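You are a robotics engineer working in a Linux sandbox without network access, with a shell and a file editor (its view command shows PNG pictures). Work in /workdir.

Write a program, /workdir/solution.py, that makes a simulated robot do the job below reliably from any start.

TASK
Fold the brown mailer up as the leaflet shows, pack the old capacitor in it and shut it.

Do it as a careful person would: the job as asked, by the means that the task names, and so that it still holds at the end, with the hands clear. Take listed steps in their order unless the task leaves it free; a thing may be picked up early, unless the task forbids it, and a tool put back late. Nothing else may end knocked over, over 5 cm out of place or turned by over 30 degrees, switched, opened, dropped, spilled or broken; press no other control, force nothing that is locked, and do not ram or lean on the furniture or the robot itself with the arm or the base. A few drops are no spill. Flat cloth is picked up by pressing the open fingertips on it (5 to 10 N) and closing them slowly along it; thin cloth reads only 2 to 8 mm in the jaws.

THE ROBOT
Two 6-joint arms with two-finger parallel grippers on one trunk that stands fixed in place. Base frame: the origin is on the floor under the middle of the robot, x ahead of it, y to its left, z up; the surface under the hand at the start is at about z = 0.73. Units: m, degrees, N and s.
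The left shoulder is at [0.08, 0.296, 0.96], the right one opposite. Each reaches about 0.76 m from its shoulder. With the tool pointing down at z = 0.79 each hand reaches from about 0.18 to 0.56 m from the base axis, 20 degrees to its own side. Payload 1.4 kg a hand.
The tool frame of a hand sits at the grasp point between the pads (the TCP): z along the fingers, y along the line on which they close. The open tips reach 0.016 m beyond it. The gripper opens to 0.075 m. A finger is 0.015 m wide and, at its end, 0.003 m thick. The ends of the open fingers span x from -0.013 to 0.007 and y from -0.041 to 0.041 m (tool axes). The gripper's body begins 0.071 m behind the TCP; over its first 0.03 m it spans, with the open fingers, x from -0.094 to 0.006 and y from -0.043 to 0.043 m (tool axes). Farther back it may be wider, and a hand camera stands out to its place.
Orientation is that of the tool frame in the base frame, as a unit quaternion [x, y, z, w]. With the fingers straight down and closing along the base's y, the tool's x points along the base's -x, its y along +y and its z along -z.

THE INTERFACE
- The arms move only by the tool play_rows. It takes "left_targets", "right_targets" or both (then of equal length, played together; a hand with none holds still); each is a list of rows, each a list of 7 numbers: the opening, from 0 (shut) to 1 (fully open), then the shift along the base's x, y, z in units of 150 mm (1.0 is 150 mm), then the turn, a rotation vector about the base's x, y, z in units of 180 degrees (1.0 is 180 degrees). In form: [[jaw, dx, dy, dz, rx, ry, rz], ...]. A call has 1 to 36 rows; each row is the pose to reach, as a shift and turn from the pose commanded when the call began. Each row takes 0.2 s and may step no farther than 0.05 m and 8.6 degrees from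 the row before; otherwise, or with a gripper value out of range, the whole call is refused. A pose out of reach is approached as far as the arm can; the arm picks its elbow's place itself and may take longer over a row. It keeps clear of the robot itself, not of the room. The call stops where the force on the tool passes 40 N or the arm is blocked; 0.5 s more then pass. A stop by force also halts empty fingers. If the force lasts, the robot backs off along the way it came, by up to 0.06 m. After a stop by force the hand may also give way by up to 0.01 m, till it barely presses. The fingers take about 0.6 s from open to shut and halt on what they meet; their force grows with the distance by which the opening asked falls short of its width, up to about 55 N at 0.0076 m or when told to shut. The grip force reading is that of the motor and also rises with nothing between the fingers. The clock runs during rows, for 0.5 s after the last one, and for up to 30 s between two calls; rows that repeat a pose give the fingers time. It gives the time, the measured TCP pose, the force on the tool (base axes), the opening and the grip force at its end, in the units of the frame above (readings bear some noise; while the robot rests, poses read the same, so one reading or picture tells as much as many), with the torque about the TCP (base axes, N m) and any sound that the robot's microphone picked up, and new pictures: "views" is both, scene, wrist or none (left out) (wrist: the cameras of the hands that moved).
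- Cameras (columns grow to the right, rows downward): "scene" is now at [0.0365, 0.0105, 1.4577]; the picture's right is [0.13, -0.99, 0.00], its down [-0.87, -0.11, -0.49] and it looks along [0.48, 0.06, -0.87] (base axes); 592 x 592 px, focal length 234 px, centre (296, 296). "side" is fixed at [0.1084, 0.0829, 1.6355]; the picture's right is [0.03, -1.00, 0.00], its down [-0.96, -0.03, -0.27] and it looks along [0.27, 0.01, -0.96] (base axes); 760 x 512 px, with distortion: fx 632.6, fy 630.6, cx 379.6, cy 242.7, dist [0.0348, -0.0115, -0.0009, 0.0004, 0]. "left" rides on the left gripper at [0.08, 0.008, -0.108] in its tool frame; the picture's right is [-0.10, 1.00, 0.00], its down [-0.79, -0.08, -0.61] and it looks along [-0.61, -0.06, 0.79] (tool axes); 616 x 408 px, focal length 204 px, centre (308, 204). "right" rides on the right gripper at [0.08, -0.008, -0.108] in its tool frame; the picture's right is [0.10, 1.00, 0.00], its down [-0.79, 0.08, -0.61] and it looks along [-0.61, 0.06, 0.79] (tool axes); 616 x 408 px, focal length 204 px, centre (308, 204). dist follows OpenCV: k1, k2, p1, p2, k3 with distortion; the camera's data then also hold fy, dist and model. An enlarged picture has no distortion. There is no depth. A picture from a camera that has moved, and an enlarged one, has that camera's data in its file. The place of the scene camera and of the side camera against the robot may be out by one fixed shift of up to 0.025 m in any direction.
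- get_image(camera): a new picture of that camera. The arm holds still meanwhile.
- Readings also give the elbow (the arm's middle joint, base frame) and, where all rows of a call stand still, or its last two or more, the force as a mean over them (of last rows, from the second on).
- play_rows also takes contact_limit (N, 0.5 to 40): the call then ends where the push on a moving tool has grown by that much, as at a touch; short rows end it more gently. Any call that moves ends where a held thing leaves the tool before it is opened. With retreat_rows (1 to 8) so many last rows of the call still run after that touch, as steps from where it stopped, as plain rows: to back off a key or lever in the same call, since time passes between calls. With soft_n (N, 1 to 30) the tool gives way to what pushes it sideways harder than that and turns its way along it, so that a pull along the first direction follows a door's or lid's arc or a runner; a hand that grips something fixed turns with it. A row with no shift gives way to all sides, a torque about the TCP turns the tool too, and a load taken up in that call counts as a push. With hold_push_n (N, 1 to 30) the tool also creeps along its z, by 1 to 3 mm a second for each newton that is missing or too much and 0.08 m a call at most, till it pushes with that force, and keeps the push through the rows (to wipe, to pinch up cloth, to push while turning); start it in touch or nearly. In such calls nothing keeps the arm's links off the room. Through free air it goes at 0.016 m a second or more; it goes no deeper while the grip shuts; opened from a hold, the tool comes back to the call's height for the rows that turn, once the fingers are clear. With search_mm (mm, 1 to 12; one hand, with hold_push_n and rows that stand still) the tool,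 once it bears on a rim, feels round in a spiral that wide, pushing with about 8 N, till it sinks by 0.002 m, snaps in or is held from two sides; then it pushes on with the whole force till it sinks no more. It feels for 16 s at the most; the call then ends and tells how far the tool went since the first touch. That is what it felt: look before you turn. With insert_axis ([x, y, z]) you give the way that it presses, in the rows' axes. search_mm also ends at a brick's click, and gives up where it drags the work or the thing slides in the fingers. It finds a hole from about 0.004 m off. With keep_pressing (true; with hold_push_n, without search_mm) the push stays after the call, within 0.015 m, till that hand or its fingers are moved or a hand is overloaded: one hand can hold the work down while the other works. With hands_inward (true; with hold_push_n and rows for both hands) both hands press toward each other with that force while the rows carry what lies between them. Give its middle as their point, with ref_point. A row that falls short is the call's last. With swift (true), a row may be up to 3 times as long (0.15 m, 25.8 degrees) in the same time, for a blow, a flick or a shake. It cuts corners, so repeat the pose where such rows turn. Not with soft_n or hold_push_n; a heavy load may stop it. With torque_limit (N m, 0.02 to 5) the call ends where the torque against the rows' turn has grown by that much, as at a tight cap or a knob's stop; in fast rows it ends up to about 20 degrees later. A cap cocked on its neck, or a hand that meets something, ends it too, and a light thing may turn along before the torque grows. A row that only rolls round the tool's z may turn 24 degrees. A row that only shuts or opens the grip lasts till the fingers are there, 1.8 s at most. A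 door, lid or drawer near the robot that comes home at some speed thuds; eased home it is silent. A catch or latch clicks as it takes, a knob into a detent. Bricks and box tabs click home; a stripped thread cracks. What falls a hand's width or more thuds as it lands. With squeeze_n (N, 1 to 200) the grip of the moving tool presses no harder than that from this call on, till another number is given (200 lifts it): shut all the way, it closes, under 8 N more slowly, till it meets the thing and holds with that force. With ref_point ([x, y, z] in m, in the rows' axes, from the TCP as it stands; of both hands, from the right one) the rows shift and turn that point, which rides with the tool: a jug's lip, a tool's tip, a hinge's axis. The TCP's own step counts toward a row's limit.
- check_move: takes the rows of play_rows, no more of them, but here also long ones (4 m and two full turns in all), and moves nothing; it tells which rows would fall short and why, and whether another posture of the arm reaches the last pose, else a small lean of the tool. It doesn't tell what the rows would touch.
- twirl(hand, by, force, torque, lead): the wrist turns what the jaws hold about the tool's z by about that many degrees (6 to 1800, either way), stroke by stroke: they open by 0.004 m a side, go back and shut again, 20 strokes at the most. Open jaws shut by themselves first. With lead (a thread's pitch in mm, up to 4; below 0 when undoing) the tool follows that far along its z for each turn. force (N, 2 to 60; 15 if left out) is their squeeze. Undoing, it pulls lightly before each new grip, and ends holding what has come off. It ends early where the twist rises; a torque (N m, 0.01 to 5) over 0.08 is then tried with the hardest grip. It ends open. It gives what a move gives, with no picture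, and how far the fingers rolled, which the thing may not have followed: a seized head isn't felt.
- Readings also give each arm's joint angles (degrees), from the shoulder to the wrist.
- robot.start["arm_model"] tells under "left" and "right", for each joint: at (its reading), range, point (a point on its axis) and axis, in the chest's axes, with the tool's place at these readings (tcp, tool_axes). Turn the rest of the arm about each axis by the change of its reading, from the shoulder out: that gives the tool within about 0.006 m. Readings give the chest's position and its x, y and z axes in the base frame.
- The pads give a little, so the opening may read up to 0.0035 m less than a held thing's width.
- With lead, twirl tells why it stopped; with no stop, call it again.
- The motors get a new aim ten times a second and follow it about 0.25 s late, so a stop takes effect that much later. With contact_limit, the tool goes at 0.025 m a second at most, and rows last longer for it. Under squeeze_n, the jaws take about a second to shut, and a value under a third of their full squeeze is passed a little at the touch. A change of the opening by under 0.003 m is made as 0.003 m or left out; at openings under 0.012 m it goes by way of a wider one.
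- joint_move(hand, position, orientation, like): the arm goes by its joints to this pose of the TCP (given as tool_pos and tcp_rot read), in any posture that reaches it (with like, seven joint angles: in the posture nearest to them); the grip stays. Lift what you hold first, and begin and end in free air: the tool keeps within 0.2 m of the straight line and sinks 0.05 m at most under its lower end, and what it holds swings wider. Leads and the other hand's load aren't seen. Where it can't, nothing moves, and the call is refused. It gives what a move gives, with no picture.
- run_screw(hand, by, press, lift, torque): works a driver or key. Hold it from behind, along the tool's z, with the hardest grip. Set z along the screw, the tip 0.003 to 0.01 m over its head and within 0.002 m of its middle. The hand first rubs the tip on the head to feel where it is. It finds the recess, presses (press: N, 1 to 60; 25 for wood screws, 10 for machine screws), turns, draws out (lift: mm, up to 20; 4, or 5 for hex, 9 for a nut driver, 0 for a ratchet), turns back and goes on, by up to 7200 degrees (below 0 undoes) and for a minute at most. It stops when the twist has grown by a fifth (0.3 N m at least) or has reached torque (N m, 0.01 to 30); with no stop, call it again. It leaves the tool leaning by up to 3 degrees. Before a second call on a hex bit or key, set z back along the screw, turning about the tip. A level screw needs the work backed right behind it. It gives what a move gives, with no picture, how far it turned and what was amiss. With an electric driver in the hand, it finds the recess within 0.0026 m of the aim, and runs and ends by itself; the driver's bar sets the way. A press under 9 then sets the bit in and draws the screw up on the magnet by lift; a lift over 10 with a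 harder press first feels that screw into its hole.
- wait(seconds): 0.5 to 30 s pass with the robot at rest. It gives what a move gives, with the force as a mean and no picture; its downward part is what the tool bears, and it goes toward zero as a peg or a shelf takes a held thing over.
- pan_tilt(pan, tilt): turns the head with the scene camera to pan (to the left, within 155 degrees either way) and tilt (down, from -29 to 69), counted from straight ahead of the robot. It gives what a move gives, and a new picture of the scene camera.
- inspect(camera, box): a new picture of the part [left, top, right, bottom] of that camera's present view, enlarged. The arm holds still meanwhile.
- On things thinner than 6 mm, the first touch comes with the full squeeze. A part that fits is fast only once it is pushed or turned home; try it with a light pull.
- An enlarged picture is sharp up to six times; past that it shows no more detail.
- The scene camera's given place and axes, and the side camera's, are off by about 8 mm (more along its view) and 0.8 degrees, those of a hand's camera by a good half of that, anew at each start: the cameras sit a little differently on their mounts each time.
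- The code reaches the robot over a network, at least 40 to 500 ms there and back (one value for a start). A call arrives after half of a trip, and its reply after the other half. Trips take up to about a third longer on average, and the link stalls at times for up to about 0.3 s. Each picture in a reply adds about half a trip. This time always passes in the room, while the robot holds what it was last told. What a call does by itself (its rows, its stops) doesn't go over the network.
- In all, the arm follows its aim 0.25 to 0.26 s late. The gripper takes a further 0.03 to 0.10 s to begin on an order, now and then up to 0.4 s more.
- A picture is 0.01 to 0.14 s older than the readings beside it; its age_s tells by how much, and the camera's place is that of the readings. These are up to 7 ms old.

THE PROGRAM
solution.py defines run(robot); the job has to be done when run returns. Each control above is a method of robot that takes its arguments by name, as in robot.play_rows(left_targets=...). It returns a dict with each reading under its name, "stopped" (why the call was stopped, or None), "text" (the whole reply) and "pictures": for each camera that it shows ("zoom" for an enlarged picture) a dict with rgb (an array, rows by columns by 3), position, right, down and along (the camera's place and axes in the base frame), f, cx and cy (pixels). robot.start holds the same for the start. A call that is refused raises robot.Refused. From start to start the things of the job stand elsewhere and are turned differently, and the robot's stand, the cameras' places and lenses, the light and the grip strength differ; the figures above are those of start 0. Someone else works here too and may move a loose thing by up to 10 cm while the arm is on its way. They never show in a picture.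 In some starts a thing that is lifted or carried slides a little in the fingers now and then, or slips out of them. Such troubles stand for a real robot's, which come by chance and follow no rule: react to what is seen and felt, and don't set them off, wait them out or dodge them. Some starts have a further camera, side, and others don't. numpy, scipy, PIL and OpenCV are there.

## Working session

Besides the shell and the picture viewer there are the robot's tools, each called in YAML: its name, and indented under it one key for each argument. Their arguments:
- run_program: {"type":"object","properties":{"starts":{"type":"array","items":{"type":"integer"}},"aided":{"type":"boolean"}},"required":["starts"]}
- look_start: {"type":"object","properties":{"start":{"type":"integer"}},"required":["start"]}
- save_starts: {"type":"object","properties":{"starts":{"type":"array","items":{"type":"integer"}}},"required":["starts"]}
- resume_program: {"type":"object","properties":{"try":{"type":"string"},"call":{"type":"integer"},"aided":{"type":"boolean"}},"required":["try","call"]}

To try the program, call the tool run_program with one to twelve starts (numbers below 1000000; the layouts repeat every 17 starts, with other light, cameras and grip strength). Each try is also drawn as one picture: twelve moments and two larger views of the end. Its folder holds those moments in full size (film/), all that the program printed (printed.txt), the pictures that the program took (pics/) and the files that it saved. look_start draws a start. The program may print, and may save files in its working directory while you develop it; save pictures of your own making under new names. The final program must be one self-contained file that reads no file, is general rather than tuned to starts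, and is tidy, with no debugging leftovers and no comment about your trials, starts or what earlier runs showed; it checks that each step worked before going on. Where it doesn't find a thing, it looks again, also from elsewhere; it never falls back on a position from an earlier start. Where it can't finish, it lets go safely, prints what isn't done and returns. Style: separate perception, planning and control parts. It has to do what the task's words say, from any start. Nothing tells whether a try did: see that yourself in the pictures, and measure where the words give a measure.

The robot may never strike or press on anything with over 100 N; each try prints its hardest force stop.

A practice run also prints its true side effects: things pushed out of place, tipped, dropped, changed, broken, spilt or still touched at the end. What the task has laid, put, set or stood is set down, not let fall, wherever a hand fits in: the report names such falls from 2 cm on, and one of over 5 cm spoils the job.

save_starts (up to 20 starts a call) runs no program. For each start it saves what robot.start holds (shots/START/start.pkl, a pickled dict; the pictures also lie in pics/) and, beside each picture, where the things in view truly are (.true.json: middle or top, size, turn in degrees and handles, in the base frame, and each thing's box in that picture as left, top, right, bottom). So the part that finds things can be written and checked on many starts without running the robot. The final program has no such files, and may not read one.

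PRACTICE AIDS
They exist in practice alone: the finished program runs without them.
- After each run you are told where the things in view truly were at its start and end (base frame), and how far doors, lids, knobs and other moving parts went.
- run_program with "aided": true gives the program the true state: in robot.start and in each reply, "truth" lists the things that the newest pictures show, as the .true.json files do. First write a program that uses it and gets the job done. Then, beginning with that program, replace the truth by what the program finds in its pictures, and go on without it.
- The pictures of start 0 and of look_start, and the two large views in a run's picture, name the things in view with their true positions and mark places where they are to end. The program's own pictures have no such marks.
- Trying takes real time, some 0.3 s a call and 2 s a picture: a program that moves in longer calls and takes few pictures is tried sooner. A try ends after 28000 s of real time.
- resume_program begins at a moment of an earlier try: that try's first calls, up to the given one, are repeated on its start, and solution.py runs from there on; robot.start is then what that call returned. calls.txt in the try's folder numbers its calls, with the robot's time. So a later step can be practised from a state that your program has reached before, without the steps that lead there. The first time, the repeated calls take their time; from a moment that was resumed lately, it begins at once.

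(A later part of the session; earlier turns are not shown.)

```bash
cd /workdir && cat dev/core.py dev/box.py
```

```text
import re, time, pickle
import numpy as np, cv2
from scipy.spatial.transform import Rotation
np.set_printoptions(precision=3, suppress=True, linewidth=200)
HANDS = ('left', 'right')
X, Y, UP = np.eye(3)
DOWN = np.diag([-1., 1, -1])
OPEN = 75.
def vec(*a): return np.array(a, float)
def sind(a): return np.sin(np.radians(a))
def cosd(a): return np.cos(np.radians(a))
def norm(v): return float(np.linalg.norm(v))
def spin(a, t):
    x, y, z = a; c, s = np.cos(t), np.sin(t); C = 1 - c
    return np.array([[c+x*x*C, x*y*C-z*s, x*z*C+y*s], [x*y*C+z*s, c+y*y*C, y*z*C-x*s], [x*z*C-y*s, y*z*C+x*s, c+z*z*C]])
def expm(v):
    t = norm(v); return np.eye(3) if t < 1e-12 else spin(np.asarray(v) / t, t)
def logm(R):
    v = vec(R[2, 1]-R[1, 2], R[0, 2]-R[2, 0], R[1, 0]-R[0, 1]) / 2; s = norm(v); c = (np.trace(R) - 1) / 2
    if s < 1e-4 and c < 0: return Rotation.from_matrix(R).as_rotvec()
    return v if s < 1e-9 else v / s * np.arctan2(s, c)
def Rx(d): return spin(X, np.radians(d))
def Ry(d): return spin(Y, np.radians(d))
def Rz(d): return spin(UP, np.radians(d))
def cross(a, b):
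    return np.stack([a[..., 1]*b[..., 2]-a[..., 2]*b[..., 1], a[..., 2]*b[..., 0]-a[..., 0]*b[..., 2], a[..., 0]*b[..., 1]-a[..., 1]*b[..., 0]], -1)
def project(c, P):
    d = np.asarray(P, float) - np.asarray(c['position']) * 1000; z = d @ c['along']
    return np.stack([d @ c['right'] / z * c['f'] + c['cx'], d @ c['down'] / z * c['f'] + c['cy']], -1)
class Failed(Exception): pass
class Chain:
    USED = [0, 1, 3, 4, 5, 6]
    def __init__(s, start, h):
        m = start['arm_model'][h]; U = s.USED
        o = vec(0, 0, round(start['chest position'][2], 3))
        s.at = np.radians(m['at'])[U]; s.lim = np.radians(m['range'])[U]
        s.pt = (np.array(m['point'])[U] + o) * 1000; s.ax = np.array(m['axis'])[U]; s.ax /= np.linalg.norm(s.ax, axis=1)[:, None]
        s.tcp = (np.array(m['tcp']) + o) * 1000
        u, _, vt = np.linalg.svd(np.array(m['tool_axes']).T); s.R = u @ vt
    def links(s, q):
        R = np.eye(3); t = np.zeros(3); P = []; A = []
        for i in range(6):
            P.append(R @ s.pt[i] + t); A.append(R @ s.ax[i])
            Ri = spin(s.ax[i], q[i] - s.at[i]); t = t + R @ (s.pt[i] - Ri @ s.pt[i]); R = R @ Ri
        return R @ s.tcp + t, R @ s.R, np.array(P), np.array(A)
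    def fk(s, q): return s.links(q)[:2]
    def fk_many(s, Q):
        R = np.eye(3); t = np.zeros((3, 1))
        for i in range(6):
            Ri = Rotation.from_rotvec((Q[:, i:i + 1] - s.at[i]) * s.ax[i]).as_matrix(); t = t + R @ (s.pt[i] - Ri @ s.pt[i])[..., None]; R = R @ Ri
        return R @ s.tcp + t[..., 0], R @ s.R
    def ik(s, p, R, q, it=40, clip=True):
        q = np.array(q, float)
        for _ in range(it):
            p1, R1, P, A = s.links(q); e = np.r_[p - p1, 200 * logm(R @ R1.T)]
            if norm(e) < 0.02: break
            J = np.vstack([cross(A, p1 - P).T, 200 * A.T])
            d = np.linalg.solve(J.T @ J + 10 * np.eye(6), J.T @ e)
            q = q + d * min(1, 0.5 / np.abs(d).max())
            if clip: q = np.clip(q, s.lim[:, 0], s.lim[:, 1])
        return q, norm(e)
class Key:
    """p: where the tool point `at` (x, side, z) is to be; side -1/+1 is a finger's inner face, 0 the middle"""
    def __init__(s, p=None, R=None, w=None, F=None, at=None, M=None, bite=0.):
        s.p = None if p is None else np.asarray(p, float); s.R = R; s.w = w; s.F = None if F is None else np.asarray(F, float); s.at = at
        s.M = None if M is None else np.asarray(M, float); s.bite = bite
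    def offset(s, at=None):
        x, side, z = at or s.at; return vec(x, side * s.w / 2, z)
    def tcp(s): return s.p - s.R @ s.offset()
    def point(s, at): return s.tcp() + s.R @ s.offset(at)
TIP = (0, 0, 16)
ZERO = np.zeros(3)
def fill(start, keys, step=25, turn=6):
    out = []; a = start
    for k in keys:
        at = k.at or a.at; p0 = a.point(at)
        b = Key(p0 if k.p is None else k.p, a.R if k.R is None else k.R, a.w if k.w is None else k.w, a.F if k.F is None else k.F, at, a.M if k.M is None else k.M, k.bite)
        v = logm(b.R @ a.R.T)
        n = int(np.ceil(max(1, norm(b.p - p0) / step, np.degrees(norm(v)) / turn, norm(b.F - a.F) / 4, abs(b.w - a.w) / (step * 2)) - 1e-6))
        for t in np.arange(1, n + 1) / n:
            out.append(Key(p0 + (b.p - p0) * t, expm(v * t) @ a.R, a.w + (b.w - a.w) * t, a.F + (b.F - a.F) * t, at, a.M + (b.M - a.M) * t, b.bite))
        a = b
    return out
class Arm:
    KP = vec(80, 80, 80, 10, 10, 10); FLEX = np.radians([.08, .08, .08, .65, .65, .65]); BIAS = np.radians([0, -.12, 0, 0, 0, 0])
    def __init__(s, start, h):
        s.h = h; s.K = Chain(start, h); s.off = np.zeros(6); s.read(start); s.jaw = min(OPEN, s.opening); s.resync()
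    def read(s, r):
        h = s.h
        s.q = s.K.ik(np.array(r[h + '_tool_pos']) * 1000, Rotation.from_quat(r[h + '_tcp_rot']).as_matrix(), np.radians(r[h + '_joint angles'])[Chain.USED], it=3, clip=False)[0]
        s.opening = r[h + '_opening'] * 1000
    def resync(s):
        s.qc = s.q.copy(); s.goal = s.q + s.off; s.slip = np.zeros(6); p, R = s.K.fk(s.goal); s.key = Key(p, R, s.jaw, ZERO, (0, 0, 0), ZERO)
    def inward(s, p):
        d = (s.K.pt[0] - p) * vec(1, 1, 0); return .7 * (d / norm(d) + UP)
    def torque(s): return s.KP * (s.qc - s.q - s.BIAS)
    def joints(s): return s.q + s.off - s.FLEX * s.torque()
    def now(s):
        p, R = s.K.fk(s.joints()); return Key(p, R, s.opening, ZERO, (0, 0, 0), ZERO)
    def band(s, p):
        return np.radians([.3, .6 + 3e-3 * (np.hypot(*(p - s.K.pt[0])[:2]) - 330), .55, .45, .5, .5])
    def force(s, at=TIP):
        p, R, P, A = s.K.links(s.joints()); wt = 1 / (s.band(p) * s.KP)
        return np.linalg.lstsq(cross(A, s.now().point(at) - P) / 1000 * wt[:, None], s.torque() * wt, rcond=None)[0]
    def commands(s, rows):
        out = []; q = s.goal; slip = s.slip
        for k in rows:
            q1, e = s.K.ik(k.tcp(), k.R, q, clip=False)
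            dq = q1 - q; slip = slip + (np.sign(dq) - slip) * np.minimum(1, abs(dq) / np.radians(0.15)); q = q1
            p, R, P, A = s.K.links(q); tau = (cross(A, k.p - P) @ k.F) / 1000
            qc = q - s.off + s.BIAS + s.band(p) * slip + tau * (1 / s.KP + s.FLEX)
            if e > 1 or (qc < s.K.lim[:, 0]).any() or (qc > s.K.lim[:, 1]).any(): raise Failed(f'{s.h} hand cannot reach {k.p.round()} e={e:.0f} {np.degrees(qc).round()}')
            out.append((qc, q, slip, k))
        return out
class Frame:
    def __init__(s, t=ZERO, yaw=0.): s.t = np.asarray(t, float); s.yaw = yaw; s.R = Rz(yaw)
    def out(s, p): return s.t + np.asarray(p, float) @ s.R.T
    def into(s, p): return (np.asarray(p, float) - s.t) @ s.R
    def inverse(s): return Frame(s.into(ZERO), -s.yaw)
    def key(s, k):
        f = lambda v: None if v is None else s.R @ v
        return Key(None if k.p is None else s.out(k.p), f(k.R), k.w, f(k.F), k.at, f(k.M), k.bite)
class Bot:
    def __init__(s, robot):
        s.r = robot; s.last = dict(robot.start); s.A = {h: Arm(robot.start, h) for h in HANDS}; s.f = Frame(); s.T = {}; s.pics = {}; s.note(robot.start)
    def note(s, r):
        s.last = {**s.last, **r}; s.pics.update(r.get('pictures') or {})
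        if 'left_joint angles' in r:
            for a in s.A.values(): a.read(r)
        for t in r.get('truth', []): s.T[t['name'].replace('brown mailer', '').strip()] = t
        return r
    def jm(s, h, p, R):
        a = s.A[h]; q, e = a.K.ik(np.asarray(p, float), R, a.goal); pc, Rc = a.K.fk(q - a.off)
        s.note(s.r.joint_move(hand=h, position=(pc / 1000).tolist(), orientation=Rotation.from_matrix(Rc).as_quat().tolist()))
        a.qc = q - a.off; a.goal = q; a.slip = np.zeros(6); a.key = Key(p, R, a.jaw, ZERO, (0, 0, 0), ZERO)
    def send(s, C, **kw):
        n = max(map(len, C.values())); todo = [{h: v[min(i, len(v) - 1)] for h, v in C.items()} for i in range(n)]
        while todo:
            # split steps that the robot would refuse
            prev = {h: s.A[h].qc for h in C}; batch = []
            while todo and len(batch) < 36:
                row = todo[0]; big = 0
                for h in C:
                    (p0, R0), (p1, R1) = s.A[h].K.fk(prev[h]), s.A[h].K.fk(row[h][0])
                    big = max(big, norm(p1 - p0) / 48, np.degrees(norm(logm(R1 @ R0.T))) / 8.3)
                if big > 1: row = {h: (prev[h] + (row[h][0] - prev[h]) / np.ceil(big * 1.1),) + row[h][1:] for h in C}
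                else: todo.pop(0)
                batch.append(row); prev = {h: row[h][0] for h in C}
            args = {}
            for h in C:
                a = s.A[h]; p0, R0 = a.K.fk(a.qc); args[h + '_targets'] = rows = []
                for row in batch:
                    p, R = a.K.fk(row[h][0]); k = row[h][3]
                    rows.append([float(np.clip((k.w - k.bite) / OPEN, 0, 1))] + np.r_[(p - p0) / 150, logm(R @ R0.T) / np.pi].tolist())
            r = s.note(s.r.play_rows(**args, **kw))
            extra = [l for l in r['text'].split('\n') if l and not l.startswith(('stops so', 'left_', 'right_', 'chest', 'head', 'time', 'left joints', 'right joints'))]
            if extra: print('  NOTE', extra)
            done = len(batch)
            if r['stopped']:
                m = re.search(r'row (\d+)', r['stopped']); done = int(m.group(1)) if m else done
            for h in C:
                a = s.A[h]; a.qc, a.goal, a.slip, a.key = batch[done - 1][h]; a.jaw = a.key.w
            if r['stopped']:
                if 'left the tool' in r['stopped']:
                    for h in C: s.A[h].qc = s.A[h].q.copy()
                    todo = batch[done - 1:] + todo; continue
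                for h in C: s.A[h].resync()
                raise Failed(r['stopped'])
            if any('out of reach' in l or 'would meet' in l for l in extra): raise Failed('short')
        return r
    def settle(s, h, tol=1.2, tries=2, gain=.9):
        """make up for what the arm falls short of its last key"""
        a = s.A[h]
        for _ in range(tries):
            if norm(a.now().point(a.key.at) - a.key.p) < tol: break
            step = gain * (a.goal - a.joints()); s.send({h: [(a.qc + step, a.goal, a.slip, a.key)] * 2})
    def plan(s, h, keys, step=25, turn=6): return s.A[h].commands(fill(s.A[h].key, [s.f.key(k) for k in keys], step, turn))
    def go(s, h, *keys, step=25, turn=6, **kw): return s.send({h: s.plan(h, keys, step, turn)}, **kw)
    def go2(s, plans, step=25, turn=6, **kw): return s.send({h: s.plan(h, k, step, turn) for h, k in plans.items()}, **kw)
    def tip(s, h, at=TIP): return s.f.into(s.A[h].now().point(at))
    def axes(s, h): return s.f.R.T @ s.A[h].now().R
    def ang(s, *names): return [s.T[n]['now'] if n in s.T else None for n in names]
    def true_frame(s):
        """floor pose from the truth's hinge pivots"""
        t = s.T['']; c = np.array(t['centre']) * 1000; return Frame(vec(c[0], c[1], 730), t['yaw'])
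    def show(s, tag, h=None, short=False):
        o = tag
        if h:
            a = s.A[h]; p = s.tip(h, a.key.at); o += f' p {p.round(1)} err {(p - s.f.into(a.key.p)).round(1)} w {a.opening:.1f} F {(s.f.R.T @ a.force(a.key.at)).round(1)}'
        now = {n: t['now'] for n, t in sorted(s.T.items()) if 'now' in t}; was = s.__dict__.setdefault('shown', {})
        o += ' | ' + ' '.join(f"{''.join(w[0] for w in n.split())}={a:.0f}" for n, a in now.items() if abs(a - was.get(n, 0)) > 1.5)
        was.update({n: a for n, a in now.items() if abs(a - was.get(n, 0)) > 1.5})
        t = s.T['']; print(o + (f" | box {s.f.into(np.array(t['centre']) * 1000).round()} {t['yaw']} t{t['tilt']} @{s.last['time_s']:.0f}"))
    def look(s, size=150, c=(0, 0, 30), cam='scene'):
        pic = s.pics[cam]; u = project(pic, s.f.out(c)); w = size * pic['f'] / 750
        return s.note(s.r.inspect(camera=cam, box=[int(u[0] - w), int(u[1] - w), int(u[0] + w), int(u[1] + w)]))
def grip(head, lean=0., beta=0., flip=1):
    """jaws close along `head`; lean>0: the hand's top goes toward `head`; beta tilts it along the hinge"""
    return Rz(head) @ Ry(lean) @ Rx(beta) @ DOWN @ Rz(90 * flip)
def setup(robot, home=True):
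    B = Bot(robot); B.A['left'].off = np.radians([-0.07, 0.64, -0.34, 0.25, 0.56, -0.46]); B.A['right'].off = np.radians([-0.33, -1.03, 2.23, -3.0, -0.2, 3.0])
    for a in B.A.values(): a.resync()
    B.f = Frame([408, -46, 730], -96.2)
    if home: B.jm('left', vec(330, 200, 920), DOWN); B.jm('right', vec(330, -280, 920), DOWN)
    return B
TABLE = 730.
def mirrored(half): return half + [(-x, y) for x, y in half[::-1]]
def panel_table():
    """name -> (parent, point on the crease, direction from the crease into the panel, outline), all on the flat blank"""
    T = {'floor': (None, None, None, mirrored([(93.3, -54), (93.3, 54)])),
         'front': ('floor', (0, -54), (0, -1), mirrored([(0.1, -95), (5.5, -96.3), (9.3, -100), (10.6, -105.2), (90, -105.2), (90, -54)])),
         'back': ('floor', (0, 54), (0, 1), mirrored([(90, 54), (90, 105)])),
         'lid': ('back', (0, 105), (0, 1), mirrored([(82.5, 105), (82.5, 209.8)])),
         'tuck': ('lid', (0, 209.8), (0, 1), mirrored([(78, 209.8), (78, 233), (76.3, 241.4), (71.6, 248.6), (64.4, 253.3), (56, 255)]))}
    ear = [(90, 57.5), (136, 57.5), (140, 62), (140, 88), (115.5, 102.3), (90, 103.5)]
    for s in (1, -1):
        for name, parent, x, pts in (
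                ('front ear', 'front', 90, [(x, -y) for x, y in ear[::-1]]), ('back ear', 'back', 90, ear),
                ('outer', 'floor', 93.3, [(93.3, -55.5), (144.3, -55.5), (144.3, 55.5), (93.3, 55.5)]),
                ('top', ('outer', s), 144.3, [(144.3, -52), (151.2, -52), (151.2, 52), (144.3, 52)]),
                ('inner', ('top', s), 151.2, [(151.2, -52), (201, -49), (201, -38), (204, -37), (204, -20), (201, -19), (201, 19), (204, 20), (204, 37), (201, 38), (201, 49), (151.2, 52)]),
                ('wing', 'lid', 81.7, [(81.7, 108), (92, 110), (103, 119.5), (115, 135), (124.5, 152), (124.5, 188), (81.7, 203)])):
            T[name, s] = (parent, (s * x, 0), (s, 0), [(s * a, b) for a, b in pts][::s])
    return T
PANELS = panel_table()
CREASES = [n for n in PANELS if n != 'floor']
def placements(angles):
    """name -> (R, t) that takes a flat-blank point (z = 0 at mid-thickness) into the box frame"""
    out = {}
    for name, (parent, at, way, _) in PANELS.items():
        if parent is None: out[name] = (np.eye(3), vec(0, 0, 1.5)); continue
        R, t = out[parent]; c = vec(*at, 0); Q = spin(vec(way[1], -way[0], 0), np.radians(angles.get(name, 0)))
        out[name] = (R @ Q, t + R @ (c - Q @ c))
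    return out
def panel_cloud(outline, step=7):
    P = np.array(outline, float); pts = []
    for a, b in zip(P, np.roll(P, -1, 0)):
        n = int(np.ceil(norm(b - a) / step)); pts += [a + (b - a) * k / n for k in range(n)]
    lo, hi = P.min(0), P.max(0)
    pts += [(x, y) for x in np.arange(lo[0] + 6, hi[0], 12) for y in np.arange(lo[1] + 6, hi[1], 12) if cv2.pointPolygonTest(P.astype('f4'), (x, y), False) > 0]
    return np.c_[np.array(pts), np.zeros(len(pts))]
CLOUDS = {n: panel_cloud(v[3]) for n, v in PANELS.items()}
def box_cloud(angles, names=None):
    return np.vstack([CLOUDS[n] @ R.T + t for n, (R, t) in placements(angles).items() if names is None or n in names])
def hand_gap(P, w, tip=-100.):
    """rough distance from points in the tool frame to the hand; fingers count only behind z = -tip"""
    x, y, z = P[..., 0], abs(P[..., 1]), P[..., 2]; u = 16 - z
    thick = np.minimum(3 + np.maximum(0.13 * u, 3.5 + 0.43 * (u - 27)), 25)
    side = np.maximum(7 + 0.8 * u, 48 + 1.84 * (u - 51))
    finger = np.max([x - 6, (-x - side) * np.where(u > 51, .48, .78), -x - 94, w / 2 - y, y - w / 2 - thick, -u, u - 87, tip - u], 0)
    body = np.max([x - 6, -x - 94, y - 47, z + 71, -z - 103], 0)
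    motor = np.maximum(np.hypot(x + 44, y) - 36, np.maximum(z + 100, -z - 200))
    stalk = np.max([x - 90, -x, y - 14, z + 103, -z - 130], 0)
    camera = np.sqrt((x - 86) ** 2 + y ** 2 + (z + 116) ** 2) - 26
    return np.min([finger, body, motor, stalk, camera], 0)
def hand_balls():
    """(x, y, z, radius) that cover the hand behind the fingers"""
    B = [(x, y, -86, 17) for x in (-80, -44, -8) for y in (-33, 0, 33)] + [(-44, 0, z, 36) for z in (-125, -165)] + [(x, 0, -116, 14) for x in (15, 40, 60)] + [(86, 0, -116, 24)]
    return np.array(B + [(-8, 0, -15, 14), (-20, 0, -42, 26), (-65, 0, -62, 22)], float)
BALLS = hand_balls()
class Reach:
    """closed-form kinematics for many poses at once"""
    def __init__(s, K):
        P, q = K.pt, K.at; s.base = P[0].copy(); s.base[2] = P[1][2]; s.lim = np.degrees(K.lim)
        s.r0 = np.hypot(*(P[1] - P[0])[:2]); s.l1 = norm(P[2] - P[1]); s.l2 = norm(P[3] - P[2])
        W = P[4] + K.ax[4] * ((P[5] - P[4]) @ K.ax[4]); s.l3 = norm(W - P[3]); s.w = (W - K.tcp) @ K.R
        d = P[3] - P[2]; s.bend = q[1] + q[2] - np.arctan2(np.hypot(d[0], d[1]), d[2]); s.side = np.sign(K.ax[0][2])
    def solve(s, p, R):
        W = p + R @ s.w; d = W - s.base; q1 = np.arctan2(d[:, 1], d[:, 0]); o = 0 * q1
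        r = np.stack([np.cos(q1), np.sin(q1), o], 1); t = np.stack([-np.sin(q1), np.cos(q1), o], 1); z = R[:, :, 2]
        phi = np.arctan2((z * r).sum(1), z[:, 2]) % (2 * np.pi); q5 = np.arccos(np.clip((z * t).sum(1), -1, 1))
        e = r * np.sin(phi)[:, None] + UP * np.cos(phi)[:, None]; x0 = r * np.cos(phi)[:, None] - UP * np.sin(phi)[:, None]
        q6 = np.arctan2((R[:, :, 0] * cross(z, x0)).sum(1), (R[:, :, 0] * x0).sum(1))
        J4 = W - s.l3 * e; a = ((J4 - s.base) * r).sum(1) - s.r0; b = J4[:, 2] - s.base[2]; D = np.hypot(a, b)
        g = np.arccos(np.clip((D ** 2 - s.l1 ** 2 - s.l2 ** 2) / (2 * s.l1 * s.l2), -1, 1))
        q2 = np.arctan2(a, b) - np.arctan2(s.l2 * np.sin(g), s.l1 + s.l2 * np.cos(g)); q3 = g + s.bend
        q = np.degrees(np.stack([s.side * q1, q2, q3, phi - q2 - q3, np.pi / 2 + s.side * (q5 - np.pi / 2), s.side * q6], 1))
        margin = np.minimum(np.minimum(q - s.lim[:, 0], s.lim[:, 1] - q).min(1), (s.l1 + s.l2 - 12 - D) / 3)
        margin = np.minimum(margin, 68 - abs(q[:, 4] - 90))
        E = s.base + r * (s.r0 + s.l1 * np.sin(q2))[:, None] + UP * (s.l1 * np.cos(q2))[:, None]
        n = r * -np.cos(phi)[:, None] + UP * np.sin(phi)[:, None]
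        arm = np.stack([E + (J4 - E) * k for k in (0, .25, .5, .75, 1)] + [W + 45 * n], 1)
        hand = p[:, None] + BALLS[:, :3] @ R.transpose(0, 2, 1)
        return q, margin, np.concatenate([hand, arm], 1)
    def jacobian(s, q, p, R, tip):
        """the tip's speed for each joint"""
        a = np.radians(q[:, 0]) * s.side; q2 = np.radians(q[:, 1:2]); phi = np.radians(q[:, 1:4].sum(1))[:, None]
        r = np.stack([np.cos(a), np.sin(a), 0 * a], 1); t = cross(UP, r); W = p + R @ s.w; S = s.base + s.r0 * r
        e = r * np.sin(phi) + UP * np.cos(phi); n = r * np.cos(phi) - UP * np.sin(phi)
        joints = [(s.base, s.side * UP), (S, t), (S + s.l1 * (r * np.sin(q2) + UP * np.cos(q2)), t), (W - s.l3 * e, t), (W, s.side * n), (W, s.side * R[:, :, 2])]
        return np.stack([cross(axis, tip - point) for point, axis in joints], 1)
RADII = np.r_[BALLS[:, 3], 50, 45, 45, 42, 42, 38]
def poses(keys, frame):
    return frame.out(np.array([k.tcp() for k in keys])), frame.R @ np.array([k.R for k in keys])
def room_gap(C):
    """clearance of the arm's balls from the table and from the robot's own platform"""
    n = len(BALLS) - 3; table = (C[:, :n, 2] - RADII[:n]).min(1) - TABLE
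    d = np.maximum(np.stack([C[..., 0] - 150, C[..., 2] - 895], -1), 0)
    return table, (np.linalg.norm(d, axis=-1) - RADII).min(1)
def arms_gap(A, B):
    return (np.linalg.norm(A[:, :, None] - B[:, None], axis=-1) - RADII[:, None] - RADII).min((1, 2))
```

```bash
cd /workdir && cat dev/plan.py dev/crease.py dev/push.py dev/acts.py
```

```text
def need(ok, what):
    if not ok: raise Failed(what)
def loaded(reach, keys, frame):
    """joint margin and arm balls for keys, with the command's lead under the key's force"""
    p, R = poses(keys, frame); q, m, C = reach.solve(p, R)
    F = np.array([ZERO if k.F is None else k.F for k in keys]) @ frame.R.T
    if F.any():
        J = reach.jacobian(q, p, R, frame.out(np.array([k.p for k in keys]))); lead = (J * F[:, None]).sum(2) / 1000 * (1 / Arm.KP + Arm.FLEX)
        qc = q + np.degrees(lead); m = np.minimum(m, np.minimum(qc - reach.lim[:, 0], reach.lim[:, 1] - qc).min(1) + 1)
        m = np.min([m, (215 - np.linalg.norm((J * lead[..., None]).sum(1), axis=1)) / 4, (25 - np.degrees(abs(lead)).max(1)) * 2,
                    (q[:, 2] - np.degrees(reach.bend) - 25 - np.linalg.norm(F, axis=1)) / 2], 0)
    return q, m, C
def rate(B, h, keys, frame, cloud=None, tip=-100, other=None, verbose=False):
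    """least margin along the keys (degrees, or mm scaled alike)"""
    q, m, C = loaded(B.A[h].reach, keys, frame); table, body = room_gap(C)
    S = dict(joint=m.min(), table=table.min(), body=(body.min() - 30) / 2)
    if min(S.values()) > -5 or verbose:
        if cloud is not None: S['box'] = min(hand_gap((cloud - k.tcp()) @ k.R, k.w, tip).min() for k in keys) * 1.5
        if other is not None: S['other'] = (arms_gap(C, other).min() - 20) / 2
        if len(B.things): S['things'] = (np.linalg.norm(C[:, :, None] - B.things[:, :3], axis=-1) - RADII[:, None] - B.things[:, 3]).min() / 2
    if verbose: print('   rate', h, {k: round(float(v)) for k, v in S.items()})
    return min(S.values())
REST = {h: Key(vec(300, s * 300, 960), DOWN, OPEN, ZERO, (0, 0, 0), ZERO) for h, s in (('left', 1), ('right', -1))}
def joint_line(K, way, step):
    """joint positions along a list of corners, at most about `step` degrees apart"""
    Q = [way[0]]
    for a, b in zip(way, way[1:]):
        (p0, R0), (p1, R1) = K.fk(a), K.fk(b)
        n = int(max(np.degrees(abs(b - a)).max(), norm(p1 - p0) / 6, np.degrees(norm(logm(R1 @ R0.T)))) / step) + 1
        Q += [a + (b - a) * t for t in np.arange(1, n + 1) / n]
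    return np.array(Q)
def arm_balls(a):
    p, R = a.K.fk(a.goal); return a.reach.solve(p[None], R[None])[2]
def clearances(B, h, Q, w, cloud):
    p, R = B.A[h].K.fk_many(Q); C = B.A[h].reach.solve(p, R)[2]; table, body = room_gap(C)
    gaps = [table, body - 22, p[:, 2] - 16 - w / 2 * abs(R[:, 2, 1]) - TABLE, arms_gap(C, arm_balls(B.A[HANDS[h == 'left']])) - 12,
            hand_gap((cloud - p[:, None]) @ R, w).min(1), (np.linalg.norm(C[:, -6:, None] - cloud[::5], axis=-1).min(2) - RADII[-6:]).min(1)]
    if len(B.things): gaps.append((np.linalg.norm(C[:, :, None] - B.things[:, :3], axis=-1) - RADII[:, None] - B.things[:, 3]).min((1, 2)))
    return np.min(gaps, 0)
def route(B, h, key):
    """rows that take a hand through free air to a key given in the base frame"""
    a = B.A[h]; cloud = B.f.out(box_cloud(B.angles))[::2]; w = max(a.key.w, key.w)
    def joints(p, R):
        q, m, _ = a.reach.solve(p[None], R[None]); return [np.radians(q[0])] if m[0] > -2 else None
    def detours(p, R): return [[]] + [q for d in (60, 130) for v in (UP, -R[:, 2], a.inward(p)) if (q := joints(p + d * v, R))]
    end = joints(key.tcp(), key.R); need(end, f'the {h} hand cannot reach {key.p.round()}')
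    ways = [[a.goal] + u + m + v + end for u in detours(*a.K.fk(a.goal)) for v in detours(key.tcp(), key.R) for m in ([], joints(REST[h].p, DOWN))]
    ways.sort(key=lambda way: abs(np.diff(way, axis=0)).max(1).sum() + .05 * len(way)); best = None
    for way in ways:
        Q = joint_line(a.K, way, 4); g = clearances(B, h, Q, w, cloud); n = np.arange(len(Q))
        lack = (np.minimum(25, np.minimum(g[0] + 3 * n, g[-1] + 3 * n[::-1])) - g).max()
        if best is None or lack < best[0] - 1: best = lack, way
        if lack < 2: break
    if best[0] > 10: print('  tight route', h, round(best[0]))
    p, R = a.K.fk_many(joint_line(a.K, best[1], 6)[1:])
    return [Key(Key(u, V, key.w, ZERO, (0, 0, 0)).point(key.at), V, key.w, ZERO, key.at, ZERO) for u, V in zip(p, R)]
def travel(B, h, key): B.send({h: B.A[h].commands(route(B, h, B.f.key(key)))})
def home(B, *hands):
    for h in hands or HANDS:
        if norm(B.A[h].key.tcp() - REST[h].p) > 5: B.send({h: B.A[h].commands(route(B, h, REST[h]))}); B.jm(h, REST[h].p, REST[h].R)
NAMES = {'front': 'front wall', 'back': 'back wall', 'lid': 'lid', 'tuck': 'tuck flap'}
for s_, n_ in ((1, 'right'), (-1, 'left')):
    for a_, b_ in (('front ear', 'front ear'), ('back ear', 'back ear'), ('outer', 'outer wall'), ('top', 'wall top'), ('inner', 'inner wall'), ('wing', 'lid wing')): NAMES[a_, s_] = f'{n_} {b_}'
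def sense(B):
    """box frame and angles from the truth"""
    B.note(B.r.wait(seconds=0.5)); T = {t['name'].replace('brown mailer', '').strip(): t for t in B.last['truth']}
    if len(T) < 17:
        B.note(B.r.get_image(camera='scene')); T = {t['name'].replace('brown mailer', '').strip(): t for t in B.last['truth']}
    P = [(0, 0)]; Q = [T['']['centre'][:2]]
    for n, p in (('front wall', (0, -54)), ('back wall', (0, 54)), ('right outer wall', (93.3, 0)), ('left outer wall', (-93.3, 0))):
        if n in T: P.append(p); Q.append(T[n]['pivot'][:2])
    P = np.array(P, float); Q = np.array(Q) * 1000; p, q = P - P.mean(0), Q - Q.mean(0)
    yaw = np.degrees(np.arctan2((p[:, 0] * q[:, 1] - p[:, 1] * q[:, 0]).sum(), (p * q).sum()))
    B.f = Frame(vec(*(Q.mean(0) - Rz(yaw)[:2, :2] @ P.mean(0)), TABLE), yaw)
    B.angles = {k: B.T[n]['now'] if n in B.T else 0. for k, n in NAMES.items()}
def setup(robot, resumed=False):
    st = pickle.load(open('/workdir/shots/12/start.pkl', 'rb')) if 'arm_model' not in robot.start else robot.start
    robot.start['arm_model'] = st['arm_model']
    B = Bot(robot); B.A['left'].off = np.radians([-0.07, 0.64, -0.34, 0.25, 0.56, -0.46]); B.A['right'].off = np.radians([-0.33, -1.03, 2.23, -3.0, -0.2, 3.0])
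    for a in B.A.values(): a.resync(); a.reach = Reach(a.K)
    B.things = np.zeros((0, 4))
    for h in HANDS: B.jm(h, REST[h].p, REST[h].R)
    B.note(robot.get_image(camera='scene')); sense(B); return B
def jaw_for(theta, lean, d, L):
    """opening at which the outer finger holds the flap at theta"""
    a = theta - lean
    if a <= 90: return L * cosd(a) + 1.5 * sind(a) + d * cosd(lean) - 3 * sind(lean)
    return (d * sind(theta) - 1) / sind(a)
def sprung(theta): return max(0., .6 * (theta - 11))
class Flap:
    def __init__(s, creases, spots, head, L, press, squeeze): s.creases = creases; s.spots = [vec(*p, 0) for p in spots]; s.head = head; s.n = Rz(head) @ X; s.L = L; s.P = press; s.C = squeeze
    def angle(s, angles): return sum(angles[c] for c in s.creases)
FRONT = Flap(['front'], [(-45, -54), (45, -54)], 90, 51.2, 26, 17)
TUCK = Flap(['tuck'], [(-25, 209.8), (25, 209.8)], -90, 45.2, 25, 16)
INNER = {s: Flap([('top', s), ('inner', s)], [(s * 148, 0)], 90 + 90 * s, 53, 20, 12) for s in (1, -1)}
STEEP = 37
class Straddle:
    """the open jaws over a flap: the inner finger pins the blank, the outer one stands beyond the flap's edge"""
    TOP = 40; SIDE = .2
    def __init__(s, flap, h, e, beta, flip, th0, most=54):
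        s.flap = flap; s.h = h; s.e = e; s.beta = beta; s.flip = flip; s.th0 = th0
        R = s.R(0); s.at = (0 if beta == 0 else 6 if R[2, 0] < 0 else -7, np.sign(R[:, 1] @ flap.n), 16)
        s.d = min(OPEN - flap.L * cosd(th0) - 4.5, most); s.p = e + s.d * flap.n + 3 * UP
        s.P = flap.P if th0 < STEEP else min(flap.P, 22)
    def R(s, lean): return grip(s.flap.head, lean, s.beta, s.flip)
    def carried(s, lean): return lean + np.degrees(np.arcsin(min(1, sind(s.th0) + s.d * sind(lean) / s.flap.L)))
    def key(s, lean, theta=None, bite=0, w=None, up=0, F=1):
        return Key(s.p + up * UP, s.R(lean), w or min(OPEN, jaw_for(theta, lean, s.d, s.flap.L)), F * s.P * (s.flap.n * s.SIDE * (F == 1) - UP), s.at, bite=bite)
    def pinch(s, w=0., up=0., F=4): return Key(s.e + (3 + up) * UP, s.R(0), w, -F * UP, (s.at[0], 0, 16), ZERO)
    def outline(s): return [s.key(0, w=OPEN, up=80, F=0), s.key(-3, w=OPEN), s.key(s.TOP / 2, s.carried(s.TOP / 2)), s.key(s.TOP, s.carried(s.TOP))]
    def say(s, B, t):
        h = s.h; y = B.axes(h)[:, 1] * s.at[1]; p = B.tip(h, s.at)
        print(f'  {t}: w {B.A[h].opening:.1f} gf {B.last[h + "_grasp_force"]} F {norm(B.last[h + "_wrist_force"]):.0f} lean {-np.degrees(np.arcsin(y[2])):.1f} d {(p - s.e) @ s.flap.n:.1f}/{s.d:.0f} z {p[2]:.1f}', B.ang(*[NAMES[c] for c in s.flap.creases]))
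    def land(s, B, lean, F):
        travel(B, s.h, s.key(lean, w=OPEN, up=80, F=0))
        B.go(s.h, *[s.key(lean, w=OPEN, up=u, F=0) for u in (s.flap.L * sind(s.th0) + 20, 6, 2, -2)], s.key(lean, w=OPEN, F=.1), s.key(lean, w=OPEN, F=F), step=10)
    def stroke(s, B, goal=0):
        first = s.th0 < 15; l0 = -4 if first else 0; f = s.flap; h = s.h
        s.land(B, l0, 1)
        if s.th0 < STEEP:
            def held(l):
                k = s.key(l, s.carried(max(l, 0)), 14)
                if first: k.bite = k.w - f.L + 3
                return k
            C = f.C if first else f.C * .8
            B.go(h, *[held(l0)] * 5, squeeze_n=C); s.say(B, 'shut')
            B.go(h, *[held(l) for l in (l0 / 2, 0, 3, 6, 10, 14)])
            B.go(h, *[held(l) for l in (18, 22, 26)], squeeze_n=f.C * .7)
            t = s.carried(s.TOP); B.go(h, *[held(l) for l in np.linspace(30, s.TOP, 4)], squeeze_n=max(6, f.C * .42)); s.say(B, f'top {t:.0f}')
            back = [held(l) for l in np.linspace(s.TOP, s.TOP * .45, 6)]
        else:
            t = s.th0 + 50
            B.go(h, *[s.key(l, s.th0 + 50 * l / s.TOP) for l in np.linspace(0, s.TOP, 10)], squeeze_n=16); s.say(B, f'top {t:.0f} w {B.A[h].key.w:.1f}')
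            t = max(t, goal); B.go(h, s.key(s.TOP, t), s.key(s.TOP, t), step=2); s.say(B, f'to {t} w {B.A[h].key.w:.1f}')
            back = [s.key(s.TOP * .6, w=OPEN)]
        B.go(h, *back, s.key(s.TOP * .3, w=OPEN), s.key(0, w=OPEN, F=0), step=3, turn=4)
        B.go(h, s.key(0, w=OPEN, up=80, F=0))
        for c in f.creases: B.angles[c] = sprung(t / len(f.creases))
    def grab(s, B):
        s.land(B, 0, .5); B.go(s.h, s.pinch(F=10), s.pinch(), step=3, squeeze_n=25); s.say(B, 'grab')
def straddles(flap, angles, most=54):
    return [Straddle(flap, h, e, beta, flip, flap.angle(angles), most) for h in HANDS for e in flap.spots for beta in range(-40, 41, 10) for flip in (1, -1)]
def standing(angles, flap):
    up = [n for n, (R, t) in placements(angles).items() if R[2, 2] < .99 and n not in flap.creases and PANELS[n][0] not in flap.creases]
    return box_cloud(angles, up) if up else None
def best_stroke(B, flap, frame=None):
    cloud = standing(B.angles, flap)
    return max(((min(rate(B, k.h, k.outline(), frame or B.f, cloud), 12) - abs(k.beta) / 15, k) for k in straddles(flap, B.angles)), key=lambda o: o[0])
def stroke(B, flap, goal=0):
    sc, k = best_stroke(B, flap); print('stroke', flap.creases[0], f'{k.th0:.0f}->{goal}', k.h, k.e[:2], k.beta, k.flip, f'score {sc:.0f}')
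    clear_for(B, k.h); k.stroke(B, goal); sense(B); B.show('rest')
def clear_for(B, h): home(B, HANDS[h == 'left'])
def between(a, b, turn, t):
    """frames from a to b; the yaw changes by turn"""
    return Frame(a.t + (b.t - a.t) * t, a.yaw + turn * t)
def carry_keys(key, a, b, turn):
    n = int(max(abs(turn) / 5, norm(b.t - a.t) / 20)) + 1
    return [between(a, b, turn, t).key(key) for t in np.arange(n + 1) / n]
def wrap(a): return (a + 180) % 360 - 180
def best_carry(B, goal, flap):
    turn = wrap(goal.yaw - B.f.yaw); cloud = standing(B.angles, flap); out = []
    for k in straddles(flap, {**B.angles, flap.creases[0]: max(STEEP, flap.angle(B.angles)), **{c: 0 for c in flap.creases[1:]}}, 37):
        ends = [k.key(0, w=OPEN, up=80, F=0), k.key(0, w=OPEN, F=.5)]; sc = rate(B, k.h, ends, B.f, cloud)
        if sc > -5: sc = min(sc, rate(B, k.h, carry_keys(k.pinch(), B.f, goal, turn)[::3] + [goal.key(k.pinch(60, u, 0)) for u in (0, 80)], Frame()))
        out.append((min(sc, 12) - abs(k.beta) / 15, k))
    return max(out, key=lambda o: o[0])
def carry(B, goal):
    out = []
    for flap in (FRONT, INNER[1], INNER[-1]):
        sc = best_carry(B, goal, flap)[0]
        if flap.angle(B.angles) < STEEP: sc = min(sc, best_stroke(B, flap)[0]) - 2
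        out.append((sc, flap))
    flap = max(out, key=lambda o: o[0])[1]
    for _ in range(4):
        if flap.angle(B.angles) < STEEP: stroke(B, flap)
    sc, k = best_carry(B, goal, flap); h = k.h; print('carry', flap.creases[0], h, k.e[:2], k.beta, k.flip, f'score {sc:.0f}')
    clear_for(B, h); k.grab(B); need(B.A[h].opening < 8, 'grab')
    B.send({h: B.A[h].commands(carry_keys(k.pinch(), B.f, goal, wrap(goal.yaw - B.f.yaw)))}); B.f = goal
    B.go(h, k.pinch(OPEN), k.pinch(OPEN, 0, 0), step=5); B.go(h, k.pinch(OPEN, 80, 0)); sense(B); B.show(f'carried {(B.f.t - goal.t).round()} {wrap(B.f.yaw - goal.yaw):.0f}')
def aim(cam, lx, ly):
    """hand pointing down, its camera toward azimuth cam, its top leaning by (lx, ly) degrees"""
    return expm(np.radians([-ly, lx, 0])) @ Rz(cam + 180) @ DOWN
def finger_points():
    """edges of the two shut fingers, from the middle of the tip"""
    u = np.arange(0, 60, 1.5); thick = 3 + np.maximum(0.13 * u, 3.5 + 0.43 * (u - 27))
    return np.vstack([np.c_[x + 0 * u, side * thick, -u] for x in (6, -7 - 0.8 * u) for side in (1, -1)])
FINGERS = finger_points()
OUTLINES = {n: np.array(v[3], 'f4') for n, v in PANELS.items()}
def inside(name, P):
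    A = OUTLINES[name]; D = np.roll(A, -1, 0) - A; px, py = P[:, :1], P[:, 1:2]
    crossing = (A[:, 1] > py) != (A[:, 1] + D[:, 1] > py)
    return (crossing & (px < A[:, 0] + (py - A[:, 1]) * D[:, 0] / np.where(D[:, 1] == 0, 1, D[:, 1]))).sum(1) % 2 == 1
def touch(angles, name, spot, R, force=0., gap=0.):
    """key at which the shut fingers touch the outside of a panel, their tip over a spot of the flat blank"""
    Q, t = placements(angles)[name]; P = FINGERS @ (Q.T @ R).T + vec(*spot, 0)
    depth = P[inside(name, P), 2].max() + 1.5 + gap
    return Key(t + Q @ vec(*spot, -depth), R, 0., force * Q[:, 2], TIP, ZERO)
def blend(knots, t, s=1):
    """aim() between knots (t, cam, lx, ly); s = -1 mirrors it"""
    K = np.array(knots, float); cam, lx, ly = [np.interp(t, K[:, 0], K[:, i]) for i in (1, 2, 3)]
    return aim(90 + s * (cam - 90), s * lx, ly)
def lifted(key, by, along=None):
    """the key without force, drawn back along the fingers or another way"""
    return Key(key.p + by * (-key.R[:, 2] if along is None else along), key.R, key.w, ZERO, key.at, ZERO)
def press_key(spot, R, force):
    """shut fingers pressing on a level spot"""
    return Key(vec(*spot) - UP * (FINGERS @ R.T)[:, 2].min(), R, 0., -force * UP, TIP, ZERO)
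def cap_key(c, yaw, beta, flip, w, up=0., z=22.): return Key(vec(*c[:2], TABLE + z + up), grip(yaw + 90, 0, beta, flip), w, ZERO, (0, 0, 0), ZERO)
def park(B, goal, yaw):
    t = B.T['old capacitor']; c = np.array(t['centre']) * 1000; f = B.f; h = 'right'; out = []
    for beta in range(-40, 41, 10):
        for flip in (1, -1):
            for y1 in (yaw, yaw + 180):
                keys = [cap_key(p, y, beta, flip, OPEN, u) for p, y in ((c, t['yaw']), (goal, y1)) for u in (0, 70)]
                out.append((min(rate(B, h, keys, Frame()), 12) - abs(beta) / 15 - abs(wrap(y1 - t['yaw'])) / 100, beta, flip, y1))
    sc, beta, flip, y1 = max(out); print('park score', round(sc), beta, flip)
    K = lambda p, y, w, u: f.inverse().key(cap_key(p, y, beta, flip, w, u))
    travel(B, h, K(c, t['yaw'], OPEN, 70)); B.go(h, K(c, t['yaw'], OPEN, 0), step=15); B.go(h, K(c, t['yaw'], 0, 0), squeeze_n=30)
    B.go(h, K(c, t['yaw'], 0, 40)); print('held', B.A[h].opening, B.A[h].force().round(1))
    B.go(h, K(goal, y1, 0, 40), K(goal, y1, 0, 10), K(goal, y1, 0, -2), K(goal, y1, 0, -2), K(goal, y1, OPEN, 0), K(goal, y1, OPEN, 0), K(goal, y1, OPEN, 70)); B.f = f; home(B, h)
```

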